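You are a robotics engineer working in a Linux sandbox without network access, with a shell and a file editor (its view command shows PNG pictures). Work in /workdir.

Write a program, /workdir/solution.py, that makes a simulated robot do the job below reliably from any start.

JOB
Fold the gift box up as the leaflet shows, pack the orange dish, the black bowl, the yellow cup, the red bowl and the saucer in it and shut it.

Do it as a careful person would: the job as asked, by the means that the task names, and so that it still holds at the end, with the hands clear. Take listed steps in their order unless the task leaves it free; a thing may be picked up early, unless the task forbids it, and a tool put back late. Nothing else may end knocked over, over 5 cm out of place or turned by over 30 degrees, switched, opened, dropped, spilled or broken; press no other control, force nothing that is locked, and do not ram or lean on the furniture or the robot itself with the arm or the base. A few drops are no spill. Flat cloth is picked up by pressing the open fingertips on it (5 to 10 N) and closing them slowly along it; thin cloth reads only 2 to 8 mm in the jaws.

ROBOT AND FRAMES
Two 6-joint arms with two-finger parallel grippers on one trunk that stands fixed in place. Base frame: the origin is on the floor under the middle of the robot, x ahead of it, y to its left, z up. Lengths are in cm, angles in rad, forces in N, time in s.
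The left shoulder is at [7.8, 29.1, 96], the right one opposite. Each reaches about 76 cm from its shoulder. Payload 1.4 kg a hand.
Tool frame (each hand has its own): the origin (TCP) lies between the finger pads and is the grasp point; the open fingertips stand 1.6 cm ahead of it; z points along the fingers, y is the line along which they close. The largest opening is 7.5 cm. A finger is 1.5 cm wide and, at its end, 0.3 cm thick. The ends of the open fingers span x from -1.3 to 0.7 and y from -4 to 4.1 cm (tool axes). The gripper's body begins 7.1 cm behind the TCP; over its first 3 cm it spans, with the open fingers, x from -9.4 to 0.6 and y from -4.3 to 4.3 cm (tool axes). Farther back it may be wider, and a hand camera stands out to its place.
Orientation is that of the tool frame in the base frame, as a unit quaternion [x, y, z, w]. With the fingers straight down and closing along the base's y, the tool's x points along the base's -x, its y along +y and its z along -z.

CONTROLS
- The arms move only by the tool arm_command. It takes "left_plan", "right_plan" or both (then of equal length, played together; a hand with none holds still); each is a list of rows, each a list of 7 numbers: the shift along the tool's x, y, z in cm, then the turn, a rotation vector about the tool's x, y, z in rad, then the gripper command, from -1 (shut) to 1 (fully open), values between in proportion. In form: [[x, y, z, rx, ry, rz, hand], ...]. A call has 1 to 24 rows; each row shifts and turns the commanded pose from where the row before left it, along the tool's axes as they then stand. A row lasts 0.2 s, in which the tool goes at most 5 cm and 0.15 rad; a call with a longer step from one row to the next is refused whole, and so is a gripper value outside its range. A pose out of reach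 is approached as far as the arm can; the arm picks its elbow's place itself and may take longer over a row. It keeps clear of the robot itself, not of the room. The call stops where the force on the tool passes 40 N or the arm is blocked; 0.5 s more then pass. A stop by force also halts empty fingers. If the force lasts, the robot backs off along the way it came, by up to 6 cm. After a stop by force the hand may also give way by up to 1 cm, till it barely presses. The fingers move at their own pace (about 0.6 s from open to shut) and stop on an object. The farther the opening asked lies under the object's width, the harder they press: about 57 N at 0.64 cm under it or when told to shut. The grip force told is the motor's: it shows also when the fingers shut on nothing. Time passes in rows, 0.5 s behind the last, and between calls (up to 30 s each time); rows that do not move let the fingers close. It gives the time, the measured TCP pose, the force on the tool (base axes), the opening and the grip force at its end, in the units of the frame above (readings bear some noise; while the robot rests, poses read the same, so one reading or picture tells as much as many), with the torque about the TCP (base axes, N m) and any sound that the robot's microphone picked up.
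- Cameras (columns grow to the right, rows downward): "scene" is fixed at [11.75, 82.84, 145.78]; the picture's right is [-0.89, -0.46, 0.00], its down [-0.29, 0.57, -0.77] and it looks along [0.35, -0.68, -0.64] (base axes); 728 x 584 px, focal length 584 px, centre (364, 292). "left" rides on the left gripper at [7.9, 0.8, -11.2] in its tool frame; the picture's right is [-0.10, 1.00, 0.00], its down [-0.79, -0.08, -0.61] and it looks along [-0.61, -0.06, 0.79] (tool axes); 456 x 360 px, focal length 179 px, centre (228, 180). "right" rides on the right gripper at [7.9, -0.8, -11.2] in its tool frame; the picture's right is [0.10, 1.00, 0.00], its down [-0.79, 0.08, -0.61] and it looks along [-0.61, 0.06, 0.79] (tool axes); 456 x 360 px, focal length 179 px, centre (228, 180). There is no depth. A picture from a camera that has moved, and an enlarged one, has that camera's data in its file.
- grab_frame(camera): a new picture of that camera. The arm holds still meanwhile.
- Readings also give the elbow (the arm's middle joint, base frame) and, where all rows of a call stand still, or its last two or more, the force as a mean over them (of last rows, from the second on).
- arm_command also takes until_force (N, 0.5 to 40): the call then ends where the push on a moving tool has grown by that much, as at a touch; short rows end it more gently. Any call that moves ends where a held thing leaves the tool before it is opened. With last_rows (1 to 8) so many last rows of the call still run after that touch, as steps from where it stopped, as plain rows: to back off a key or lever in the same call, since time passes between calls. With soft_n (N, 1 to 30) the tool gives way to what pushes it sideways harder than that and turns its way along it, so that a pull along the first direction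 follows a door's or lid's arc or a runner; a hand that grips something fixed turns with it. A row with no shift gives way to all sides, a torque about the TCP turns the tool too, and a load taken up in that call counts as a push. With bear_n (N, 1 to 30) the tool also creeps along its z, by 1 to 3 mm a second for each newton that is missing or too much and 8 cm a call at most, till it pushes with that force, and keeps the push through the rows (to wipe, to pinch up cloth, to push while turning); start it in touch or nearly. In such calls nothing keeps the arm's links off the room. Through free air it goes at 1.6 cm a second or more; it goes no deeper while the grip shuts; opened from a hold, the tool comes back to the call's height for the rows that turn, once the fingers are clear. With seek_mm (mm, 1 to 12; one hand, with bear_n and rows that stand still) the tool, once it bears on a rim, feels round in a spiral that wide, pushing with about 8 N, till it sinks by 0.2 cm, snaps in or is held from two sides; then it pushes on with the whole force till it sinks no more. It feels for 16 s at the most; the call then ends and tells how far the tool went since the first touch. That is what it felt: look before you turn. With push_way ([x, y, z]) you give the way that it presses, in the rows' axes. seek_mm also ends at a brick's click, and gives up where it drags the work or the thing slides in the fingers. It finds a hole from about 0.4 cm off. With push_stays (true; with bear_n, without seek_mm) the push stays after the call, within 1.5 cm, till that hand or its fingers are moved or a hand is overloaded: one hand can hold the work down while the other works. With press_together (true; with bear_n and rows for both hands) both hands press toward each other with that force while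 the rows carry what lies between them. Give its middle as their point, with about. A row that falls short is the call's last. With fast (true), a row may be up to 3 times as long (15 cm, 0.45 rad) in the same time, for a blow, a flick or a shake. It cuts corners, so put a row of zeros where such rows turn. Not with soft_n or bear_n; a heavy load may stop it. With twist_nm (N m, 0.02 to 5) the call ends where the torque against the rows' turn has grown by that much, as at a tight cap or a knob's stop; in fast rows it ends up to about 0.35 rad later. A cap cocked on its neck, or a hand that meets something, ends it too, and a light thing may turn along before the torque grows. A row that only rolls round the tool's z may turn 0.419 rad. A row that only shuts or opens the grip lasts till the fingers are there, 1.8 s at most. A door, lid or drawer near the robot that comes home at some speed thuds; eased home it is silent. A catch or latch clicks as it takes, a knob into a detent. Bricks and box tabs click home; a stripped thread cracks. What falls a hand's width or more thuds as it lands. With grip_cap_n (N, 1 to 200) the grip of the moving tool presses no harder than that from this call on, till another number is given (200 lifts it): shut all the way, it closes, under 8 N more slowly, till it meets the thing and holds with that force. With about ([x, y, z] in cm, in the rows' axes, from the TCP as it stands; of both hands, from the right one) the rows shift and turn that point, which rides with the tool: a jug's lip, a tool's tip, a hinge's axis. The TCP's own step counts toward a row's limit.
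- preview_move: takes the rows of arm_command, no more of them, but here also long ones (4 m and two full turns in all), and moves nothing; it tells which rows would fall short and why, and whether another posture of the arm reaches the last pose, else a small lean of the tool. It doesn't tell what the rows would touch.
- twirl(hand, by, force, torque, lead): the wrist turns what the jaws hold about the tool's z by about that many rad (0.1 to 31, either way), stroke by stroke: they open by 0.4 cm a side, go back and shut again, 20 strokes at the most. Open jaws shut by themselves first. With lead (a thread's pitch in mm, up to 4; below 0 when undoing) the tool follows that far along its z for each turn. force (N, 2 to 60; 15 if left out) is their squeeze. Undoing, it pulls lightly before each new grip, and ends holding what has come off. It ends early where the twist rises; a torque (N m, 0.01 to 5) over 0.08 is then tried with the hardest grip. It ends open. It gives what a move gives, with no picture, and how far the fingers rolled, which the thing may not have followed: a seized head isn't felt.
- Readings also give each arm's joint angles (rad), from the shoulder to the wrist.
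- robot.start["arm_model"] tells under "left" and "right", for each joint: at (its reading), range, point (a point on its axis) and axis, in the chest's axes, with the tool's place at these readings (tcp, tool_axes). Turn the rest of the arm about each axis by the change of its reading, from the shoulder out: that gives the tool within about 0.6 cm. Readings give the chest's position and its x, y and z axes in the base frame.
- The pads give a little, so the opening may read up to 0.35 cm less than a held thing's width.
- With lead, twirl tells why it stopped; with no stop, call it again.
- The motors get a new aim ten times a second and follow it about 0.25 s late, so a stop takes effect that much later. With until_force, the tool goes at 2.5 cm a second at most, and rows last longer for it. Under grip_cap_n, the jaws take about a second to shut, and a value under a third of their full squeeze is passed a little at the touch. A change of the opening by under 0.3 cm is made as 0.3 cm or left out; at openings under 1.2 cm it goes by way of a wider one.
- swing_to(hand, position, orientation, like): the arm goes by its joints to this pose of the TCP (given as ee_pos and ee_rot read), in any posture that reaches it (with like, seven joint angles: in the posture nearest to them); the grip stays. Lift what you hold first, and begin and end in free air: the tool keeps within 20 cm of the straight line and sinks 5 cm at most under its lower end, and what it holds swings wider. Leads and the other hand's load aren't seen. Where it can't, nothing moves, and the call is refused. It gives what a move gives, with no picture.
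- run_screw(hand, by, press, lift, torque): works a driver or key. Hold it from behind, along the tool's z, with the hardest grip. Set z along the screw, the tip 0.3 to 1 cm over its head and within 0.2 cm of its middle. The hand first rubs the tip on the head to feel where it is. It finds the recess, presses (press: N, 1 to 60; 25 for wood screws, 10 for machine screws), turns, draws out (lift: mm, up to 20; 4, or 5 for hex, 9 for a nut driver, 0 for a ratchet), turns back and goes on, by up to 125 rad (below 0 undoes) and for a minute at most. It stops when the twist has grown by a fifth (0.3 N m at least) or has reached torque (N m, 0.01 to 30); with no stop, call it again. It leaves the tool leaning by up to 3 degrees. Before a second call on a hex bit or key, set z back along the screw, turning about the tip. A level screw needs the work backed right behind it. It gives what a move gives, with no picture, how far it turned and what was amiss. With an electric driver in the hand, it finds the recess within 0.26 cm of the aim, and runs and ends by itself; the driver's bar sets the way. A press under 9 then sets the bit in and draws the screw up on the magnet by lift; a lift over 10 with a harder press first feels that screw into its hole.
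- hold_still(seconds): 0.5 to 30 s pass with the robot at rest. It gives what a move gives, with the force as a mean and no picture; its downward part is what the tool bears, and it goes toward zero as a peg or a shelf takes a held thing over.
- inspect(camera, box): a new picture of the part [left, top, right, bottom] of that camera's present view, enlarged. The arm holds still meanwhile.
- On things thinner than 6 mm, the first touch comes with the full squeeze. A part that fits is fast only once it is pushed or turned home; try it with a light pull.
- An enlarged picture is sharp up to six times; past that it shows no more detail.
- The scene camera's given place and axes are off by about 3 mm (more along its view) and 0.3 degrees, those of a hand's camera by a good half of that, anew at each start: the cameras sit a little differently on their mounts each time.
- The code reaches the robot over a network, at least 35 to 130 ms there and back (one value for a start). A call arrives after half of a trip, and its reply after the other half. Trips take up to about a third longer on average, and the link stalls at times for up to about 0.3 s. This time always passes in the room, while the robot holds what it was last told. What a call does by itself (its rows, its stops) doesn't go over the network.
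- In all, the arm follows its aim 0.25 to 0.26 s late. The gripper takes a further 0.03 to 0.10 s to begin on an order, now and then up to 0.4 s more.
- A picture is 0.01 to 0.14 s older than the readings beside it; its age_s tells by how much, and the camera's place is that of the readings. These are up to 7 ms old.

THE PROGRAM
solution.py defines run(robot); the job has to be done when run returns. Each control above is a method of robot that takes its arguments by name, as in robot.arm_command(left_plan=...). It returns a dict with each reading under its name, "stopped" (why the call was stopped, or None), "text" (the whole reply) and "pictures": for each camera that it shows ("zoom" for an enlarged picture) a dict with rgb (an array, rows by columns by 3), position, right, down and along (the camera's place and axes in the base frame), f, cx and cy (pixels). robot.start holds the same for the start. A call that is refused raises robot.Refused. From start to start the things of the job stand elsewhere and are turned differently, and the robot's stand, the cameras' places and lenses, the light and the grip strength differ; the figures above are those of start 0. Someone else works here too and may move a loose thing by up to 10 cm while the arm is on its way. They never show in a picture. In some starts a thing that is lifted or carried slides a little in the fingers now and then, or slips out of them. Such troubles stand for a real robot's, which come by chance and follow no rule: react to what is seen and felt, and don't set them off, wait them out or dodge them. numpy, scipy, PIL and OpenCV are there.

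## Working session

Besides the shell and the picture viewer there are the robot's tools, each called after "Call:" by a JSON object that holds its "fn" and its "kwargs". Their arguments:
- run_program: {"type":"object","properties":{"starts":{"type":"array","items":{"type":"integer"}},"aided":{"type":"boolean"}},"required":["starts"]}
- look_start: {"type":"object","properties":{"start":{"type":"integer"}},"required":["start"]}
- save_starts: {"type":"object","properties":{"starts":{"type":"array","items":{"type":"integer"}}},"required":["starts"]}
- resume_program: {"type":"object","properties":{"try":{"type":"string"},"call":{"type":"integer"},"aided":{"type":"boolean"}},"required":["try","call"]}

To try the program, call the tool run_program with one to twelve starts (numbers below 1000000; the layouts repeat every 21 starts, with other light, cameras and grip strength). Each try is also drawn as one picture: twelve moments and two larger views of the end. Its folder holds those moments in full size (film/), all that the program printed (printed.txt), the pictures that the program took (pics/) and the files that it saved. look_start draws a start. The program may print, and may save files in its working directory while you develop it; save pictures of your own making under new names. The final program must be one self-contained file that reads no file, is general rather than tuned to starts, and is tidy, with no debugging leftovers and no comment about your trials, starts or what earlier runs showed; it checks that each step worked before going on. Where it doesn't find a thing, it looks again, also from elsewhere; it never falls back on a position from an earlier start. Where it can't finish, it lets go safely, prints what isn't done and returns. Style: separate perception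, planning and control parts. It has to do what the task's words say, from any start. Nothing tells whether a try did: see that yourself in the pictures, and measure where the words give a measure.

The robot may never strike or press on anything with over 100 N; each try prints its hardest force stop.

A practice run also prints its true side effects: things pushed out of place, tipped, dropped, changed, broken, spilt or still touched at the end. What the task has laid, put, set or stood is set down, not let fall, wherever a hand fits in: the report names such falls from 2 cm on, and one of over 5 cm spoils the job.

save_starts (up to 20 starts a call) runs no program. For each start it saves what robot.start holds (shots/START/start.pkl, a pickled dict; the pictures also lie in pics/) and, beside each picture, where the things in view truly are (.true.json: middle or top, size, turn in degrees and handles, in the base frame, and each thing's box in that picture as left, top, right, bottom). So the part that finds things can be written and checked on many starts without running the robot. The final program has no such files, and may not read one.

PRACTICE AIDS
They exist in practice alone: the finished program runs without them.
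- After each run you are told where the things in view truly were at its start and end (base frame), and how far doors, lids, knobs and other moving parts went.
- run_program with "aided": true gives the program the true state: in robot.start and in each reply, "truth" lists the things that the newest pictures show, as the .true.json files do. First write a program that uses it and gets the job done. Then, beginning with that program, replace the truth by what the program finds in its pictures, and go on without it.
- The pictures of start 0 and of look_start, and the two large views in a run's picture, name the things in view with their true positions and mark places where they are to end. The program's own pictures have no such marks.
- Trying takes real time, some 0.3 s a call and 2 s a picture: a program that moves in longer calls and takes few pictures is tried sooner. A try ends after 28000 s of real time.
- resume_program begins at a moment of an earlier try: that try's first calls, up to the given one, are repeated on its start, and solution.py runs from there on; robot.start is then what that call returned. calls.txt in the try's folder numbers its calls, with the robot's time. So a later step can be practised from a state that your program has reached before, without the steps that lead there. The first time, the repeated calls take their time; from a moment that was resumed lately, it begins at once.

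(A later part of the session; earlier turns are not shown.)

View /workdir/tmp/a.png

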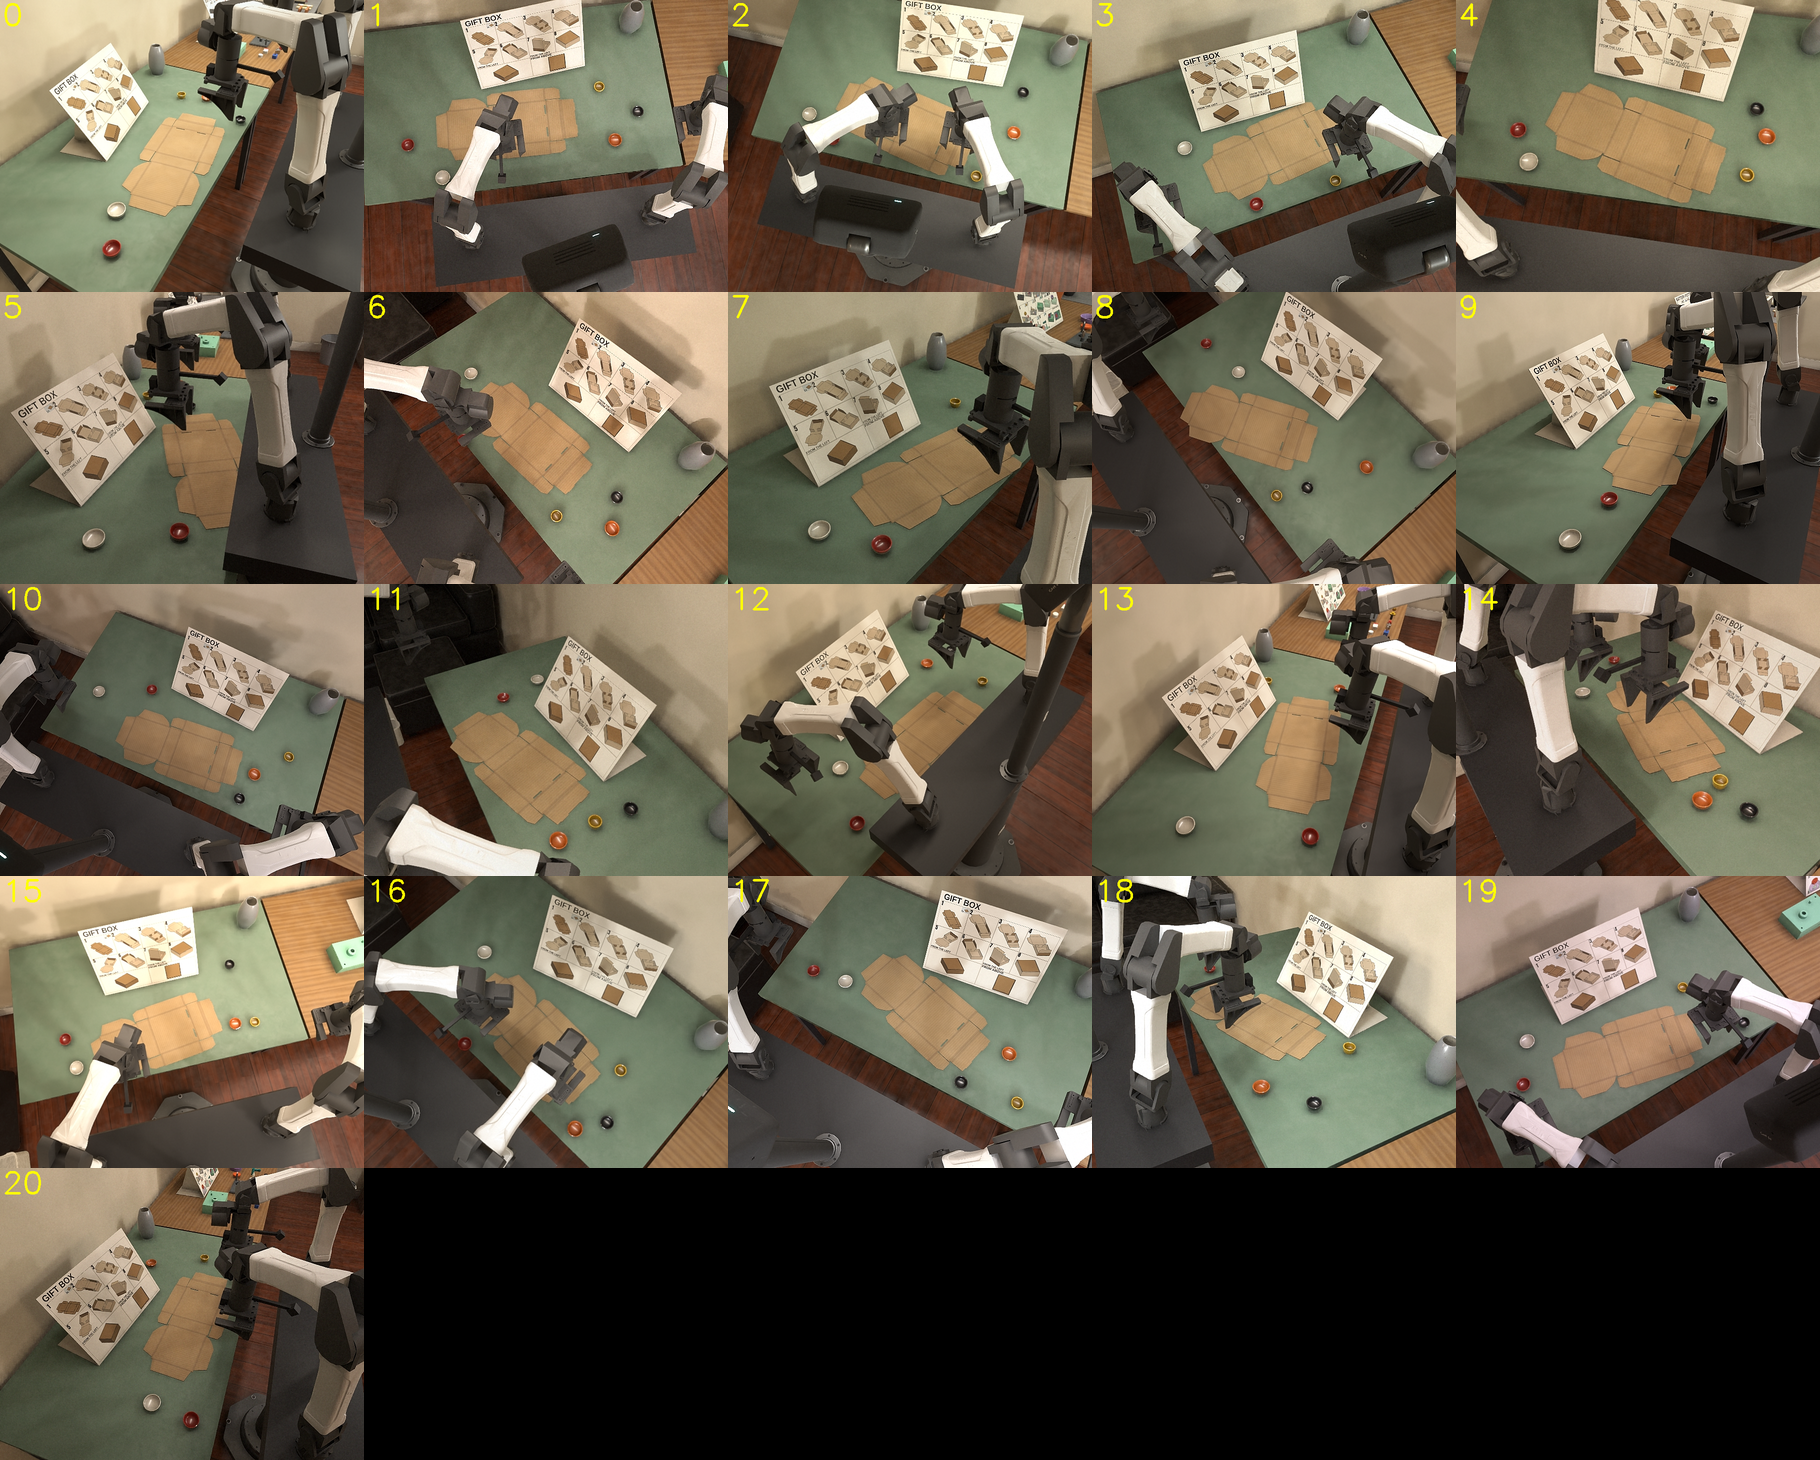

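```bash
cd /workdir && wc -l src/*.py dev/*.py && cat src/a_head.py src/b_models.py
```

```text
    74 src/a_head.py
   301 src/b_models.py
   402 src/c_see.py
   730 src/d_plan.py
   226 src/e_control.py
   329 src/f_job.py
    19 dev/base0.py
   119 dev/dbg.py
    87 dev/exp.py
    49 dev/kin.py
    19 dev/lib.py
    38 dev/off.py
    12 dev/pics.py
    22 dev/util.py
  2427 total
"""Fold a mailer box from its flat blank, pack five dishes in it and shut it.

Parts: models (arm, hand, box), perception, planning, control and the job itself.
Lengths are in cm, forces in N and angles in rad unless a name or a comment says degrees.
"""
import itertools
import math

import cv2
import numpy as np
from scipy.spatial import ConvexHull, cKDTree
from scipy.spatial.transform import Rotation

TABLE = 74.0
UP = np.array([0.0, 0.0, 1.0])
HANDS = {"left": 1.0, "right": -1.0}
OTHER = {"left": "right", "right": "left"}
DEG = math.pi / 180
SQUARE = math.pi / 2


class Failed(Exception):
    """A step of the job could not be done."""


def vec(*values):
    return np.array(values, float)


def unit(v):
    v = np.asarray(v, float)
    return v / np.linalg.norm(v)


def turn(rotvec):
    """Rotation matrix of a rotation vector."""
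    return cv2.Rodrigues(np.asarray(rotvec, float))[0]


def rotvec_of(matrix):
    return Rotation.from_matrix(matrix).as_rotvec()


def rx(a):
    return turn((a, 0, 0))


def ry(a):
    return turn((0, a, 0))


def rz(a):
    return turn((0, 0, a))


def axes(z, x):
    """Orientation with the given z axis and its x axis as near to x as can be."""
    z = unit(z)
    x = unit(np.asarray(x, float) - np.dot(x, z) * z)
    return np.stack([x, np.cross(z, x), z], 1)


def dot(a, b):
    return (a * b).sum(-1)


def steps(first, last, step):
    """Evenly spaced values after first, up to last, at most a step apart."""
    return np.linspace(first, last, math.ceil(abs(last - first) / step + 1e-6) + 1)[1:]


def wrap(a):
    return (a + math.pi) % (2 * math.pi) - math.pi


# ======================================================================================
# Models: the arm and the hand
# ======================================================================================

JOINT_LOW = vec(-2.583, -1.536, 0.39, -1.536, 0.035, -2.059)
JOINT_HIGH = vec(3.019, 2.059, 3.054, 1.536, 3.107, 2.059)
JOINT_STIFFNESS = vec(80, 80, 80, 10, 10, 10)               # N m / rad
JOINT_SLACK = vec(4.0, 17.0, 6.0, 11.0, 8.5, 5.0) / 1000    # lag that friction causes
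UPPER_ARM = 26.4
FOREARM = math.hypot(24.5, 6.0)
FOREARM_KINK = math.atan2(6.0, 24.5)
WRIST_LINK = 7.4
WRIST_TO_TCP = vec(4.4, 0, 16.63)
FULL_OPENING = 7.5
TIP = vec(0.15, 0, 1.6)                                     # between the fingertips, tool frame


def arm_base(hand):
    return vec(6, 30 * HANDS[hand], 96)


def arm_plane(heading):
    """The outward and the sideways direction of an arm."""
    cos, sin = np.cos(heading), np.sin(heading)
    return np.stack([cos, sin, 0 * cos], -1), np.stack([-sin, cos, 0 * cos], -1)


def arm_chain(hand, q):
    """TCP, tool orientation, and the shoulder, elbow and two wrist points, of one or many postures."""
    s = HANDS[hand]
    out, side = arm_plane(-s * q[..., 0])

    def ahead(pitch):
        return np.cos(pitch)[..., None] * out - np.sin(pitch)[..., None] * UP

    forearm = q[..., 1] + q[..., 2] - SQUARE
    hand_pitch = forearm + q[..., 3]
    shoulder = arm_base(hand) + 2 * out
    elbow = shoulder + UPPER_ARM * ahead(q[..., 1] - SQUARE)
    pitch = elbow + FOREARM * ahead(forearm - FOREARM_KINK)
    wrist = pitch + WRIST_LINK * ahead(hand_pitch)
    yaw, roll = s * (q[..., 4:5] - SQUARE), -s * q[..., 5:6]
    z = np.cos(yaw) * ahead(hand_pitch) + np.sin(yaw) * side
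    y = (np.cos(roll) * (np.cos(yaw) * side - np.sin(yaw) * ahead(hand_pitch))
         + np.sin(roll) * ahead(hand_pitch - SQUARE))
    rot = np.stack([np.cross(y, z), y, z], -1)
    return wrist + rot @ WRIST_TO_TCP, rot, (shoulder, elbow, pitch, wrist)


def forward(hand, q):
    return arm_chain(hand, q)[:2]


def inverse(hand, tcp, rot):
    """Joint angles for one or many tool poses; NaN beyond the arm's length."""
    s = HANDS[hand]
    d = tcp - rot @ WRIST_TO_TCP - arm_base(hand)
    heading = np.arctan2(d[..., 1], d[..., 0])
    out, side = arm_plane(heading)
    y, z = rot[..., 1], rot[..., 2]
    pitch = wrap(np.arctan2(-z[..., 2], dot(z, out)) - SQUARE) + SQUARE
    yaw = np.arcsin(np.clip(dot(z, side), -1, 1))
    cos, sin = np.cos(pitch), np.sin(pitch)
    roll = np.arctan2(dot(y, out) * sin + y[..., 2] * cos,
                      dot(y, side) * np.cos(yaw) + (y[..., 2] * sin - dot(y, out) * cos) * np.sin(yaw))
    far, up = dot(d, out) - 2 - WRIST_LINK * cos, d[..., 2] + WRIST_LINK * sin
    c = (far ** 2 + up ** 2 - UPPER_ARM ** 2 - FOREARM ** 2) / (2 * UPPER_ARM * FOREARM)
    bend = np.arccos(np.where(np.abs(c) <= 1, c, np.nan))
    q2 = np.arctan2(far, up) - np.arctan2(FOREARM * np.sin(bend), UPPER_ARM + FOREARM * c)
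    q3 = bend + FOREARM_KINK
    return np.stack([-s * heading, q2, q3, pitch - (q2 + q3 - SQUARE), SQUARE + s * yaw, -s * roll], -1)


def joint_margin(q):
    """Distance of the nearest joint from its limit; negative when the pose is out of reach."""
    return np.nan_to_num(np.minimum(q - JOINT_LOW, JOINT_HIGH - q).min(-1), nan=-1.0)


def jacobian(hand, q, point):
    """Velocity of a point riding on the tool (cm) and the tool's spin, per joint (6 x 6)."""
    s = HANDS[hand]
    _, rot, (shoulder, elbow, pitch, wrist) = arm_chain(hand, q)
    side = arm_plane(-s * q[..., 0])[1]
    across = np.cross(wrist - pitch, side) / WRIST_LINK
    spin = np.stack([0 * side - s * UP, side, side, side, s * across, -s * rot[..., 2]], -2)
    at = np.stack([0 * side + arm_base(hand), shoulder, elbow, pitch, wrist, wrist], -2)
    return np.concatenate([np.cross(spin, point[..., None, :] - at), spin], -1).swapaxes(-1, -2)


def give(hand, q, point, force, moment):
    """How far the soft joints have to be commanded beyond q to exert a load (moment in N cm)."""
    load = np.concatenate([force, moment], -1)
    return dot(jacobian(hand, q, point).swapaxes(-1, -2), load[..., None, :]) / 100 / JOINT_STIFFNESS


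def corners(xs, ys, zs):
    return np.array([(x, y, z) for x in xs for y in ys for z in zs], float)


def hand_hulls(opening):
    """The hand as convex point sets in its tool frame: two fingers of four parts, body and camera."""
    sections = [(1.6, -0.4, 0.25), (-1.0, -3.0, 0.55), (-3.4, -5.6, 1.6), (-5.0, -9.6, 2.6),
                (-7.1, -9.6, 2.2)]              # along a finger: z, least x, thickness
    hulls = []
    for side in (-1, 1):
        rings = [corners((x, 0.7), (side * opening / 2, side * (opening / 2 + t)), (z,))
                 for z, x, t in sections]
        hulls += [np.vstack(pair) for pair in zip(rings, rings[1:])]
    hulls.append(corners((-9.4, 0.7), (-4.4, 4.4), (-7.1, -10.1)))
    hulls.append(np.array([(3.0 * math.cos(a) - 4.4, 3.0 * math.sin(a), z)
                           for a in np.arange(8) * math.pi / 4 for z in (-10, -20)]))
    hulls.append(corners((-1.5, 7.0), (-1.5, 1.5), (-12.2, -13.8)))
    hulls.append(corners((6.6, 10.0), (-2.2, 2.2), (-10.3, -13.8)))
    return hulls


def link_hulls(hand, q):
    """Upper arm, forearm and wrist as convex point sets in the base frame."""
    joints = arm_chain(hand, q)[2]
    ball = np.vstack([np.eye(3), -np.eye(3), corners((-1, 1), (-1, 1), (-1, 1)) * 0.6])
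    return [np.vstack([a + ball * radius, b + ball * radius])
            for a, b, radius in zip(joints, joints[1:], (6.5, 6.5, 4.5))]


HAND_BALLS = np.array([(0, 0, 0.3, 1.3), (-1.8, 0, -2.6, 2.6), (-2, 2, -7.6, 3.4), (-2, -2, -7.6, 3.4),
                       (-7, 2, -7.6, 3.4), (-7, -2, -7.6, 3.4), (-4.4, 0, -12, 3.4), (-4.4, 0, -17, 3.8),
                       (3, 0, -13, 1.9), (8.3, 0, -12, 2.8)])


def arm_balls(hand, q, opening=0.0):
    """Centres and radii of balls that stand for the arm in one or many postures."""
    tcp, rot, (shoulder, elbow, pitch, wrist) = arm_chain(hand, q)
    spread = vec(0, opening / 2, 0, 0)
    balls = np.vstack([HAND_BALLS[:2] - spread, HAND_BALLS[:2] + spread, HAND_BALLS[2:]])
    centres = [tcp + rot @ ball[:3] for ball in balls] + [wrist, pitch]
    centres += [pitch + k / 4 * (elbow - pitch) for k in (1, 2, 3, 4)]
    centres += [elbow + k / 3 * (shoulder - elbow) for k in (1, 2)]
    return np.stack(centres, -2), np.concatenate([balls[:, 3], [4.2, 4.5, 5, 5.5, 6, 6.5, 6.5, 6.5]])


# ======================================================================================
# Models: the box
# ======================================================================================
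# Box frame: origin on the table under the middle of the floor, y toward the lid, z up.
# "Near" panels lie at negative x, "far" ones at positive x.  A crease reads 0 when flat.

CARD = 0.3
CREASE_STRENGTH = 1.2           # N cm for each cm of a crease that yields
CREASE_YIELD = 13 * DEG         # a crease keeps nothing of a fold up to this angle
CREASE_KEEPS = 0.655            # and about this share of what goes beyond it


class Panel:
    def __init__(self, name, parent, hinge, outward, outline):
        self.name, self.parent = name, parent
        self.hinge = vec(*hinge, 0)
        self.outward = vec(*outward, 0)
        self.axis = np.cross(self.outward, UP)
        self.outline = np.array(outline, float)
        self.length = float(((self.outline - hinge) @ outward).max())
        self.strength = CREASE_STRENGTH * np.ptp((self.outline - hinge) @ self.axis[:2])


def mirrored(half):
    return half + [(-x, y) for x, y in half[::-1]]


def blank_panels():
    """The panels of the blank as it lies flat, parents first."""
    panels = [
        Panel("floor", None, (0, 0), (0, 1), mirrored([(8.15, -8.67), (8.15, 8.66)])),
        Panel("front wall", "floor", (0, -8.67), (0, -1), mirrored([(8.33, -8.67), (8.33, -13.77)])),
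        Panel("wall top", "front wall", (0, -13.77), (0, -1), mirrored([(7.9, -13.77), (7.9, -14.45)])),
        Panel("inner wall", "wall top", (0, -14.45), (0, -1),
              mirrored([(7.9, -14.45), (7.6, -19.33), (6.25, -19.33), (6.1, -19.65), (2.9, -19.65),
                        (2.75, -19.33)])),
        Panel("back wall", "floor", (0, 8.66), (0, 1), mirrored([(8.17, 8.66), (8.17, 13.74)])),
        Panel("lid", "back wall", (0, 13.74), (0, 1), mirrored([(7.7, 13.74), (7.7, 30.05)])),
        Panel("flap", "lid", (0, 30.05), (0, 1), mirrored([(7.25, 30.05), (6.05, 34.3)])),
    ]
    for side, s in (("near", -1), ("far", 1)):
        for name, parent, hinge, outward, outline in (
                ("side", "floor", (8.15, 0), (1, 0),
                 [(8.15, -8.32), (13.27, -8.32), (13.27, 8.32), (8.15, 8.32)]),
                ("front ear", side + " side", (10.8, -8.32), (0, -1),
                 [(8.48, -8.32), (13.07, -8.32), (13.07, -12.35), (12.1, -14.3), (8.48, -14.3)]),
                ("back ear", side + " side", (10.8, 8.32), (0, 1),
                 [(8.48, 8.32), (13.07, 8.32), (13.07, 12.2), (12.1, 14.1), (8.48, 14.1)]),
                ("wing", "lid", (7.7, 22), (1, 0),
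                 [(7.7, 29.38), (12.0, 27.75), (12.0, 19.1), (11.1, 17.3), (10.3, 16.05),
                  (9.44, 15.1), (8.6, 14.6), (7.7, 14.44)])):
            panels.append(Panel(f"{side} {name}", parent, (s * hinge[0], hinge[1]),
                                (s * outward[0], outward[1]), [(s * x, y) for x, y in outline]))
    return {p.name: p for p in panels}


PANELS = blank_panels()
NAMES = list(PANELS)
SLOTS = [[(s * x, y) for x, y in ((2.67, -7.8), (6.34, -7.8), (6.34, -8.25), (2.67, -8.25))]
         for s in (-1, 1)]


def creases_of(name):
    return ["wall top", "inner wall"] if name == "inner wall" else [name]


def kept_angle(name, peak):
    """The angle that a panel springs back to from its farthest fold."""
    return CREASE_KEEPS * max(0.0, peak - CREASE_YIELD * len(creases_of(name)))


def peak_for(name, angle):
    return angle / CREASE_KEEPS + CREASE_YIELD * len(creases_of(name))


def crease_moment(name, angle, rest):
    """What it takes to hold a panel at an angle, when it lay at rest at another."""
    return PANELS[name].strength * min(1.0, (angle - rest) / (peak_for(name, rest) - rest))


class Box:
    """Where the box stands and how far each crease is folded."""

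    def __init__(self, x, y, yaw, angles=None):
        self.x, self.y, self.yaw = x, y, yaw
        self.angles = dict(angles or dict.fromkeys(NAMES[1:], 0.0))

    def copy(self, **changes):
        box = Box(self.x, self.y, self.yaw, self.angles)
        box.angles.update(changes)
        return box

    def fold(self, name):
        """A panel's angle; the inner wall's is taken over both creases at the top of the front wall."""
        return sum(self.angles[crease] for crease in creases_of(name))

    def folded(self, name, angle):
        return self.copy(**dict.fromkeys(creases_of(name), angle / len(creases_of(name))))

    def placed(self, x, y, yaw):
        return Box(x, y, yaw, self.angles)

    @property
    def rot(self):
        return rz(self.yaw)

    def point(self, local):
        return vec(self.x, self.y, TABLE) + self.rot @ np.asarray(local, float)

    def local(self, point):
        return (np.asarray(point, float) - vec(self.x, self.y, TABLE)) @ self.rot

    def frames(self):
        """Per panel (R, t), taking points of the flat blank's middle plane to the base frame."""
        frames = {"floor": (self.rot, vec(self.x, self.y, TABLE + CARD / 2))}
        for name in NAMES[1:]:
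            panel = PANELS[name]
            rot, shift = frames[panel.parent]
            own = turn(panel.axis * self.angles[name])
            frames[name] = (rot @ own, shift + rot @ (panel.hinge - own @ panel.hinge))
        return frames

    def hinge(self, name):
        """A crease's middle, its axis, and the outward and upward ways of its panel at angle 0."""
        panel = PANELS[name]
        rot, shift = self.frames()[panel.parent]
        return rot @ panel.hinge + shift, rot @ panel.axis, rot @ panel.outward, rot[:, 2]


def inside(outline, points):
    """Which of the 2-d points lie in the polygon."""
    a, b = outline[None], np.roll(outline, -1, 0)[None]
    x, y = points[:, :1], points[:, 1:2]
    spans = (a[..., 1] > y) != (b[..., 1] > y)
    cross = a[..., 0] + (y - a[..., 1]) * (b[..., 0] - a[..., 0]) / (b[..., 1] - a[..., 1] + 1e-12)
    return (spans & (x < cross)).sum(1) % 2 == 1



def card_samples(spacing=1.1):
    """Points all over the flat blank, with the index of the panel that each lies on."""
    rows = []
    for k, panel in enumerate(PANELS.values()):
        low, high = panel.outline.min(0), panel.outline.max(0)
        grid = np.array(list(itertools.product(np.arange(low[0] + 0.6, high[0], spacing),
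                                               np.arange(low[1] + 0.6, high[1], spacing))))
        rim = [a + (b - a) * part for a, b in zip(panel.outline, np.roll(panel.outline, -1, 0))
               for part in steps(0, 1, 0.7 / np.linalg.norm(b - a))]
        rows += [(k, x, y, 0) for x, y in (*grid[inside(panel.outline, grid)], *rim)]
    rows = np.array(rows)
    return rows[:, 0].astype(int), rows[:, 1:]


CARD_PANEL, CARD_POINT = card_samples()


def card_points(box):
    frames = box.frames()
    rots, shifts = (np.array([frames[name][k] for name in NAMES]) for k in (0, 1))
    return np.einsum("nij,nj->ni", rots[CARD_PANEL], CARD_POINT) + shifts[CARD_PANEL]
```

```bash
cd /workdir && cat src/c_see.py
```

```text
# ======================================================================================
# Perception
# ======================================================================================

def rim_samples(spacing=0.6):
    """Points on the panels' rims: panel, place, outward normal, and the crease they lie on."""
    rows = []
    loops = [(name, panel.outline, 1) for name, panel in PANELS.items()]
    loops += [("floor", np.array(slot), -1) for slot in SLOTS]
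    for name, outline, sense in loops:
        for a, b in zip(outline, np.roll(outline, -1, 0)):
            length = np.linalg.norm(b - a)
            count = int(length / spacing)
            normal = vec(b[1] - a[1], a[0] - b[0]) / length
            if inside(outline, ((a + b) / 2 + 0.02 * normal)[None])[0] == (sense > 0):
                normal = -normal
            for i in range(count):
                point = a + (b - a) * (i + 0.5) / count
                beyond = (point + 0.05 * normal)[None]
                crease = 0
                for other, panel in PANELS.items():
                    if other != name and sense > 0 and inside(panel.outline, beyond)[0]:
                        crease = max(NAMES.index(other), NAMES.index(name))
                rows.append((NAMES.index(name), *point, 0, *normal, 0, crease))
    rows = np.array(rows)
    return rows[:, 0].astype(int), rows[:, 1:4], rows[:, 4:7], rows[:, 7].astype(int)


RIM_PANEL, RIM_POINT, RIM_NORMAL, RIM_CREASE = rim_samples()


def carried_by(name):
    """Indices of a panel and of all that hang on it."""
    group = [name]
    for other, panel in PANELS.items():
        if panel.parent in group:
            group.append(other)
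    return [NAMES.index(n) for n in group]


CARRIED = {name: np.isin(np.arange(len(NAMES)), carried_by(name)) for name in NAMES}
CARD_CHROMA = vec(0.27, -0.38)      # log(R / G) and log(B / G) of brown card in white light


class View:
    """A picture with its camera, whose pose is corrected by a small twist about a pivot."""

    def __init__(self, picture, pivot, twist_per_state):
        self.rgb = np.asarray(picture["rgb"])
        self.log = np.log(cv2.GaussianBlur(self.rgb.astype(np.float32), (0, 0), 0.7) + 6)
        self.given_at = np.array(picture["position"], float)
        self.given_rot = axes(picture["along"], picture["right"])
        self.f = float(picture["f"])
        self.centre = vec(picture["cx"], picture["cy"]) - 0.5
        self.pivot = pivot
        self.twist_per_state = twist_per_state
        self.hidden = np.zeros(self.rgb.shape[:2], np.uint8)
        self.card = CARD_CHROMA

    def correct(self, state):
        twist = self.twist_per_state @ state
        spin = turn(twist[3:])
        self.rot = spin @ self.given_rot
        self.moved_pivot = self.pivot + twist[:3]
        self.at = self.moved_pivot + spin @ (self.given_at - self.pivot)

    def project(self, points):
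        """Pixels and depths of points."""
        local = (np.asarray(points, float) - self.at) @ self.rot
        depth = local[..., 2]
        return self.centre + self.f * local[..., :2] / np.maximum(depth, 0.5)[..., None], depth

    def on_level(self, pixels, height):
        """Where the rays of pixels meet a level plane."""
        flat = (np.asarray(pixels, float) - self.centre) / self.f
        rays = np.concatenate([flat, np.ones_like(flat[..., :1])], -1) @ self.rot.T
        return self.at + rays * ((height - self.at[2]) / np.minimum(rays[..., 2:], -1e-3))

    def hide(self, hull, grow):
        """Marks what a convex body covers."""
        pixels, depth = self.project(hull)
        if depth.min() > 1.0:
            outline = cv2.convexHull(np.clip(pixels, -5000, 5000).astype(np.int32))
            cv2.fillConvexPoly(self.hidden, outline, 1)
            cv2.polylines(self.hidden, [outline], True, 1, max(1, int(2 * grow * self.f / depth.mean())))

    def shows(self, points, border=3):
        pixels, depth = self.project(points)
        height, width = self.hidden.shape
        column, row = np.round(pixels).astype(int).T
        within = ((depth > 3) & (column >= border) & (column < width - border)
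                  & (row >= border) & (row < height - border))
        return within & (self.hidden[row.clip(0, height - 1), column.clip(0, width - 1)] == 0)

    def sample(self, image, pixels):
        pixels = pixels.astype(np.float32)
        return cv2.remap(image, pixels[..., 0], pixels[..., 1], cv2.INTER_LINEAR,
                         borderMode=cv2.BORDER_REPLICATE)


def chroma(log):
    return np.stack([log[..., 0] - log[..., 1], log[..., 2] - log[..., 1]], -1)


def card_likeness(log, card):
    off = chroma(log) - card
    along = off @ unit(card)
    across = off @ unit((card[1], -card[0]))
    return np.exp(-0.5 * ((along / 0.2) ** 2 + (across / 0.09) ** 2))


def rough_card_likeness(log):
    """The same for card under any light."""
    off = chroma(log) - CARD_CHROMA
    along, across = off @ unit(CARD_CHROMA), off @ unit((CARD_CHROMA[1], -CARD_CHROMA[0]))
    return np.exp(-0.5 * ((along / 0.2) ** 2 + (across / 0.11) ** 2))


def visible_rims(box, view, wanted=None):
    """The rim points on the faces that the camera sees: index, place and normal in the picture."""
    frames = box.frames()
    rots = np.array([frames[n][0] for n in NAMES])
    shifts = np.array([frames[n][1] for n in NAMES])
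    folded = np.array([True] + [abs(box.angles[n]) > 0.6 for n in NAMES[1:]])
    keep = folded[RIM_CREASE] if wanted is None else folded[RIM_CREASE] & wanted[RIM_PANEL]
    index = np.flatnonzero(keep)
    rot = rots[RIM_PANEL[index]]
    points = np.einsum("nij,nj->ni", rot, RIM_POINT[index]) + shifts[RIM_PANEL[index]]
    normals = np.einsum("nij,nj->ni", rot, RIM_NORMAL[index])
    sight = view.at - points
    facing = np.einsum("ni,ni->n", sight, rot[:, :, 2]) / np.linalg.norm(sight, axis=1)
    points = points + np.sign(facing)[:, None] * rot[:, :, 2] * CARD / 2
    concave = (RIM_CREASE[index] > 0) & (facing > 0)
    points = points - concave[:, None] * normals * CARD / 2
    good = view.shows(points) & (np.abs(facing) > 0.1)
    for k, name in enumerate(NAMES):
        eye = (view.at - shifts[k]) @ rots[k]
        spot = (points - 0.1 * normals - shifts[k]) @ rots[k]
        behind = good & (spot[:, 2] * np.sign(eye[2]) < -0.05) & (RIM_PANEL[index] != k)
        if behind.any():
            part = (spot[behind, 2] / (spot[behind, 2] - eye[2]))[:, None]
            good[behind] = ~inside(PANELS[name].outline, (spot[behind] * (1 - part) + eye * part)[:, :2])
    index, points, normals, rot = index[good], points[good], normals[good], rot[good]
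    pixels = view.project(points)[0]
    along = view.project(points + 0.1 * np.cross(rot[:, :, 2], normals))[0] - pixels
    across = np.stack([along[:, 1], -along[:, 0]], 1) / (np.linalg.norm(along, axis=1)[:, None] + 1e-9)
    outward = view.project(points + 0.1 * normals)[0] - pixels
    across *= np.sign(np.einsum("ni,ni->n", across, outward))[:, None]
    return index, points, pixels, across


def edge_strength(view, pixels, across, reach):
    """How much each place on the normals looks like the end of a card face, within +-reach px."""
    steps = np.arange(-reach - 3, reach + 4)
    line = pixels[:, None] + steps[None, :, None] * across[:, None]
    along = np.stack([across[:, 1], -across[:, 0]], 1)[:, None]
    log = sum(view.sample(view.log, line + k * along) for k in (-1.5, 0, 1.5)) / 3
    step = log[:, 4:-2] - log[:, 2:-4]
    contrast = np.abs(step.mean(2)) + np.linalg.norm(chroma(step), axis=2)
    strength = card_likeness(log[:, :-6], view.card) * contrast / (contrast + 0.25)
    return strength * (view.sample(view.hidden, line[:, 3:-3]) == 0)


def learn_card_colour(box, view):
    """Takes the card's colour in this picture from where the box should be."""
    _, _, pixels, across = visible_rims(box, view)
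    if len(pixels) > 10:
        log = view.sample(view.log, pixels[:, None] - across[:, None] * vec(4, 9, 15)[:, None])
        log = log.reshape(-1, 3)
        colours = chroma(log)[np.linalg.norm(chroma(log) - CARD_CHROMA, axis=1) < 0.28]
        if len(colours) > 20:
            view.card = np.median(colours, 0)


def match_rims(box, view, reach, wanted=None):
    """Pairs rim points with edges in the picture: index, point, normal, miss (px) and weight."""
    index, points, pixels, across = visible_rims(box, view, wanted)
    if len(index) == 0:
        return index, points, across, np.zeros(0), np.zeros(0)
    strength = edge_strength(view, pixels, across, reach + 1)
    middle = strength[:, 1:-1]
    peaks = middle * (middle >= strength[:, :-2]) * (middle >= strength[:, 2:])
    offsets = np.arange(-reach, reach + 1)
    best = (peaks * np.exp(-0.5 * (offsets / reach) ** 2)).argmax(1)
    rows = np.arange(len(index))
    low, top, high = (strength[rows, best + k] for k in range(3))
    miss = offsets[best] + np.clip(0.5 * (high - low) / (2 * top - low - high + 1e-6), -0.5, 0.5)
    weight = np.clip((peaks[rows, best] - 0.12) / 0.3, 0, 1) * np.where(RIM_CREASE[index] > 0, 0.3, 1)
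    return index, points, across, miss, weight


def rim_support(box, view, wanted):
    """Evidence for a state of the box: rim points on edges count for it, the others against."""
    index, _, pixels, across = visible_rims(box, view, wanted)
    if len(index) == 0:
        return 0.0
    reach = int(np.clip(round(0.15 * view.f / np.linalg.norm(view.at - box.point(UP))), 1, 8))
    strength = edge_strength(view, pixels, across, reach).max(1)
    return float(((np.minimum(strength, 0.6) - 0.2) * np.where(RIM_CREASE[index], 0.3, 1)).sum())


def silhouette_points(box, view):
    """Points that should look like card (+1), and points of the table round it that shouldn't (-1)."""
    card = card_points(box)[::4]
    grid = np.array(list(itertools.product(np.arange(-19, 19.1, 1.5), np.arange(-25, 40, 1.5), [0])))
    table = grid @ box.rot.T + box.point((0, 0, 0))
    table = table[cKDTree(card[:, :2]).query(table[:, :2])[0] < 5]
    free = np.ones(len(table), bool)
    for name, (rot, shift) in box.frames().items():
        eye, spot = (view.at - shift) @ rot, (table - shift) @ rot
        part = (spot[:, 2] / (spot[:, 2] - eye[2]))[:, None]
        free &= ~inside(PANELS[name].outline, (spot * (1 - part) + eye * part)[:, :2])
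    return np.vstack([card, table[free]]), np.repeat([1.0, -1.0], [len(card), free.sum()])


def silhouette_scores(box, view, points, signs, likeness, changes):
    """How well the card's silhouette fits, for many twists of the camera with shifts of the box."""
    spins = Rotation.from_rotvec(changes[:, 3:6]).as_matrix()
    yaws = Rotation.from_rotvec(changes[:, 8:9] * UP).as_matrix()
    middle = box.point((0, 0, 0))
    centres = middle + changes[:, 6:9] * vec(1, 1, 0) - view.moved_pivot - changes[:, :3]
    moved = ((points - middle) @ yaws.swapaxes(1, 2) + centres[:, None]) @ spins + view.moved_pivot
    pixels, depth = view.project(moved)
    values = cv2.remap(likeness, *pixels.astype(np.float32).transpose(2, 0, 1), cv2.INTER_NEAREST) * (depth > 3)
    return (values * signs + 0.5 * (values == 0)).sum(1)


class Fit:
    """An estimate from one picture, with the rim points that agree and its distance from the prior."""

    def __init__(self, mean, cov, matched, visible, surprise):
        self.mean, self.cov, self.matched, self.surprise = mean, cov, matched, surprise
        self.share = matched / (visible + 3)
        self.merit = matched - 2 * (visible - matched) - surprise


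class Belief:
    """Joint estimate, with covariance, of the box and of the errors of arms and scene camera.

    An arm's part holds joint offsets (6), a shift (3), sag under its own weight (3), give under
    load (6) and a local remainder (6) that fades as the arm moves on.
    """

    ARM = {"left": slice(0, 24), "right": slice(24, 48)}
    SCENE = slice(48, 54)
    INDEX = {name: 54 + i for i, name in enumerate(["x", "y", "yaw"] + NAMES[1:])}
    LOCAL_SPREAD = np.repeat([0.13, 0.004], 3)

    def __init__(self):
        arm = np.concatenate([[0.01] * 3, [0.05] * 3, [1.0] * 3, [0.02] * 3, [0.06] * 6, self.LOCAL_SPREAD])
        spread = np.concatenate([arm, arm, [0.35] * 3, [0.005] * 3, [5, 5, 0.3], [0.003] * 14])
        self.mean = np.zeros(len(spread))
        self.cov = np.diag(spread ** 2)
        for part in self.ARM.values():
            self.mean[part][12:18] = 0.1
            self.tie_shift_to_offsets(part)

    def tie_shift_to_offsets(self, part):
        """The readings place a downward tool to about a centimetre, whatever its turn's error."""
        hand = "left" if part.start == 0 else "right"
        q = inverse(hand, vec(40, 15 * HANDS[hand], TABLE + 8), np.diag([-1.0, 1, -1]))
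        rows = self.arm_twist(hand, q, np.zeros(6))[:3]
        gain = self.cov @ rows.T @ np.linalg.inv(rows @ self.cov @ rows.T + 0.7 ** 2 * np.eye(3))
        self.cov = self.cov - gain @ rows @ self.cov

    def arm_twist(self, hand, q, strain):
        """The matrix that gives, from the state, the twist of the true tool from the read one."""
        tcp, rot, (shoulder, elbow, pitch, wrist) = arm_chain(hand, q)
        jac = jacobian(hand, q, tcp)
        out = rz(-HANDS[hand] * q[0])[:, 0]
        levers = vec((pitch + 0.5 * elbow - 1.5 * shoulder) @ out / 50 - 1, (pitch - elbow) @ out / 25 - 1,
                     (wrist + 3 * rot[:, 2] - pitch) @ out / 10)
        matrix = np.zeros((6, len(self.mean)))
        matrix[:, self.ARM[hand]] = np.hstack([jac, np.eye(6, 3), jac[:, 1:4] * levers, -jac * strain, np.eye(6)])
        return matrix

    def arm_moved(self, hand, joint_change):
        local = np.arange(self.ARM[hand].stop - 6, self.ARM[hand].stop)
        keep = math.exp(-np.linalg.norm(joint_change * vec(2, 2, 2, 1, 1, 0.5)) / 1.0)
        self.mean[local] *= keep
        self.cov[local] *= keep
        self.cov[:, local] *= keep
        self.cov[local, local] += (1 - keep ** 2) * self.LOCAL_SPREAD ** 2

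    @property
    def box(self):
        value = {name: float(self.mean[i]) for name, i in self.INDEX.items()}
        return Box(value.pop("x"), value.pop("y"), value.pop("yaw"), value)

    def spread(self, name):
        return math.sqrt(self.cov[self.INDEX[name], self.INDEX[name]])

    def expect(self, name, value, spread):
        """Starts a quantity anew from a guess."""
        i = self.INDEX[name]
        self.mean[i], self.cov[i], self.cov[:, i] = value, 0, 0
        self.cov[i, i] = spread ** 2

    def loosen(self, name, spread):
        self.cov[self.INDEX[name], self.INDEX[name]] += spread ** 2

    def loosen_place(self, shift):
        for name, spread in (("x", shift), ("y", shift), ("yaw", shift / 12)):
            self.loosen(name, spread)

    def search(self, view, seed=0):
        """Moves the estimate to where the card's silhouette fits the picture, however far that is."""
        view.correct(self.mean)
        box, generator = self.box, np.random.default_rng(seed)
        points, signs = silhouette_points(box, view)
        likeness = np.tanh(2 * np.log(rough_card_likeness(view.log) / 0.25 + 1e-3)) * (view.hidden == 0)
        rows = np.vstack([view.twist_per_state, np.eye(len(self.mean))[[self.INDEX[k] for k in ("x", "y", "yaw")]]])
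        prior = rows @ self.cov @ rows.T + 1e-10 * np.eye(9)
        root, mean, cov = np.linalg.cholesky(prior), np.zeros(9), 2.5 * np.eye(9)
        for count in (1200, 500, 400, 300, 300, 300, 300):
            draws = generator.multivariate_normal(mean, cov, count)
            scores = silhouette_scores(box, view, points, signs, likeness.astype(np.float32), draws @ root.T)
            best = draws[np.argsort(dot(draws, draws) - scores)[:35]]
            mean, cov = best.mean(0), 1.2 * np.cov(best.T) + 0.1 * cov
        self.mean = self.mean + self.cov @ rows.T @ np.linalg.solve(prior, root @ mean)

    def rim_rows(self, box, view, span, wanted):
        """Linearised equations from a view, and the counts of matched and of visible rim points."""
        reach = int(np.clip(span * view.f / np.linalg.norm(view.at - box.point(UP)), 2, 40))
        index, points, across, miss, weight = match_rims(box, view, reach, wanted)
        pixels, depth = view.project(points)
        lateral = dot(across, pixels - view.centre)
        grad = np.column_stack([view.f * across, -lateral]) / depth[:, None] @ view.rot.T
        rows = np.hstack([-grad, np.cross(grad, points - view.moved_pivot)]) @ view.twist_per_state
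        rows[:, self.INDEX["x"]], rows[:, self.INDEX["y"]] = grad[:, 0], grad[:, 1]
        rows[:, self.INDEX["yaw"]] = np.cross(points - box.point(UP), grad)[:, 2]
        frames = box.frames()
        for name in NAMES[1:]:
            rot, shift = frames[name]
            moment = np.cross(points - rot @ PANELS[name].hinge - shift, grad) @ (rot @ PANELS[name].axis)
            rows[:, self.INDEX[name]] = moment * CARRIED[name][RIM_PANEL[index]]
        noise = np.hypot(0.5, 0.06 * view.f / depth)
        cut = RIM_CREASE[index] == 0
        matched = cut & (weight > 0.3) & (np.abs(miss) < 2.5 * noise)
        return rows / noise[:, None], miss / noise, weight, np.maximum(1, 0.3 * reach / noise), matched.sum(), cut.sum()

    def fit(self, view, prior, span, wanted=None):
        """Draws the model onto the edges that lie within span cm of it."""
        precision = np.linalg.inv(self.cov)
        spans = [span]
        while spans[-1] > 0.26:
            spans.append(max(0.25, spans[-1] * 0.75))
        for span in [spans[0]] + spans + [0.25]:
            view.correct(self.mean)
            rows, miss, weight, width, matched, visible = self.rim_rows(self.box, view, span, wanted)
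            step = np.zeros(len(prior))
            for _ in range(3):
                trust = 0.25 * weight * np.minimum(width, 3) / (width ** 2 + (miss - rows @ step) ** 2)
                normal = (rows.T * trust) @ rows + precision
                step = np.linalg.solve(normal, (rows.T * trust) @ miss + precision @ (prior - self.mean))
            self.mean = self.mean + step
        view.correct(self.mean)
        cov = np.linalg.inv(normal)
        return Fit(self.mean, (cov + cov.T) / 2, matched, visible, (self.mean - prior) @ precision @ (self.mean - prior))

    def scan(self, view, name, known):
        """Tries the angles of one crease and takes the best supported."""
        i, box = self.INDEX[name], self.box
        reach = 4 * self.spread(name)
        step = 0.22 / max(4.0, PANELS[name].length * (3 if name in ("back wall", "front wall") else 1))
        angles = np.arange(max(-0.1, self.mean[i] - reach), min(math.pi, self.mean[i] + reach), step)
        scores = [rim_support(box.copy(**{name: a}), view, CARRIED[name] & known)
                  - 0.5 * ((a - self.mean[i]) / self.spread(name)) ** 2 for a in angles]
        self.mean[i] = angles[int(np.argmax(scores))]

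    def attempt(self, view, prior, span):
        """Fits the panels whose angles are known, then finds the others one by one."""
        unsure = [name for name in NAMES[1:] if self.spread(name) > 0.06]

        def known():
            return ~np.any([CARRIED[name] for name in unsure] + [np.zeros(len(NAMES), bool)], 0)

        view.correct(self.mean)
        learn_card_colour(self.box, view)
        fit = self.fit(view, prior, span, known())
        if not unsure:
            return fit
        while unsure:
            self.scan(view, unsure.pop(0), known())
        return self.fit(view, prior, 0.5)

    def update(self, view, least_share=0.7):
        """Takes in a picture.  Where it doesn't show the box as believed, nothing changes."""
        prior, fits = self.mean.copy(), []
        for seed in range(4):
            self.mean = prior.copy()
            if seed:
                self.search(view, seed)
            fits.append(self.attempt(view, prior, (0.8, 0.8, 1.3, 0.5)[seed]))
            if fits[-1].share > 0.88 and fits[-1].surprise < 25 and (seed or fits[-1].matched > 120):
                break
        best = self.last_fit = max(fits, key=lambda fit: fit.merit)
        good = best.matched >= 30 and best.share >= least_share and best.surprise < 80
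        self.mean, self.cov = (best.mean, best.cov) if good else (prior, self.cov)
        view.correct(self.mean)
        return good
```

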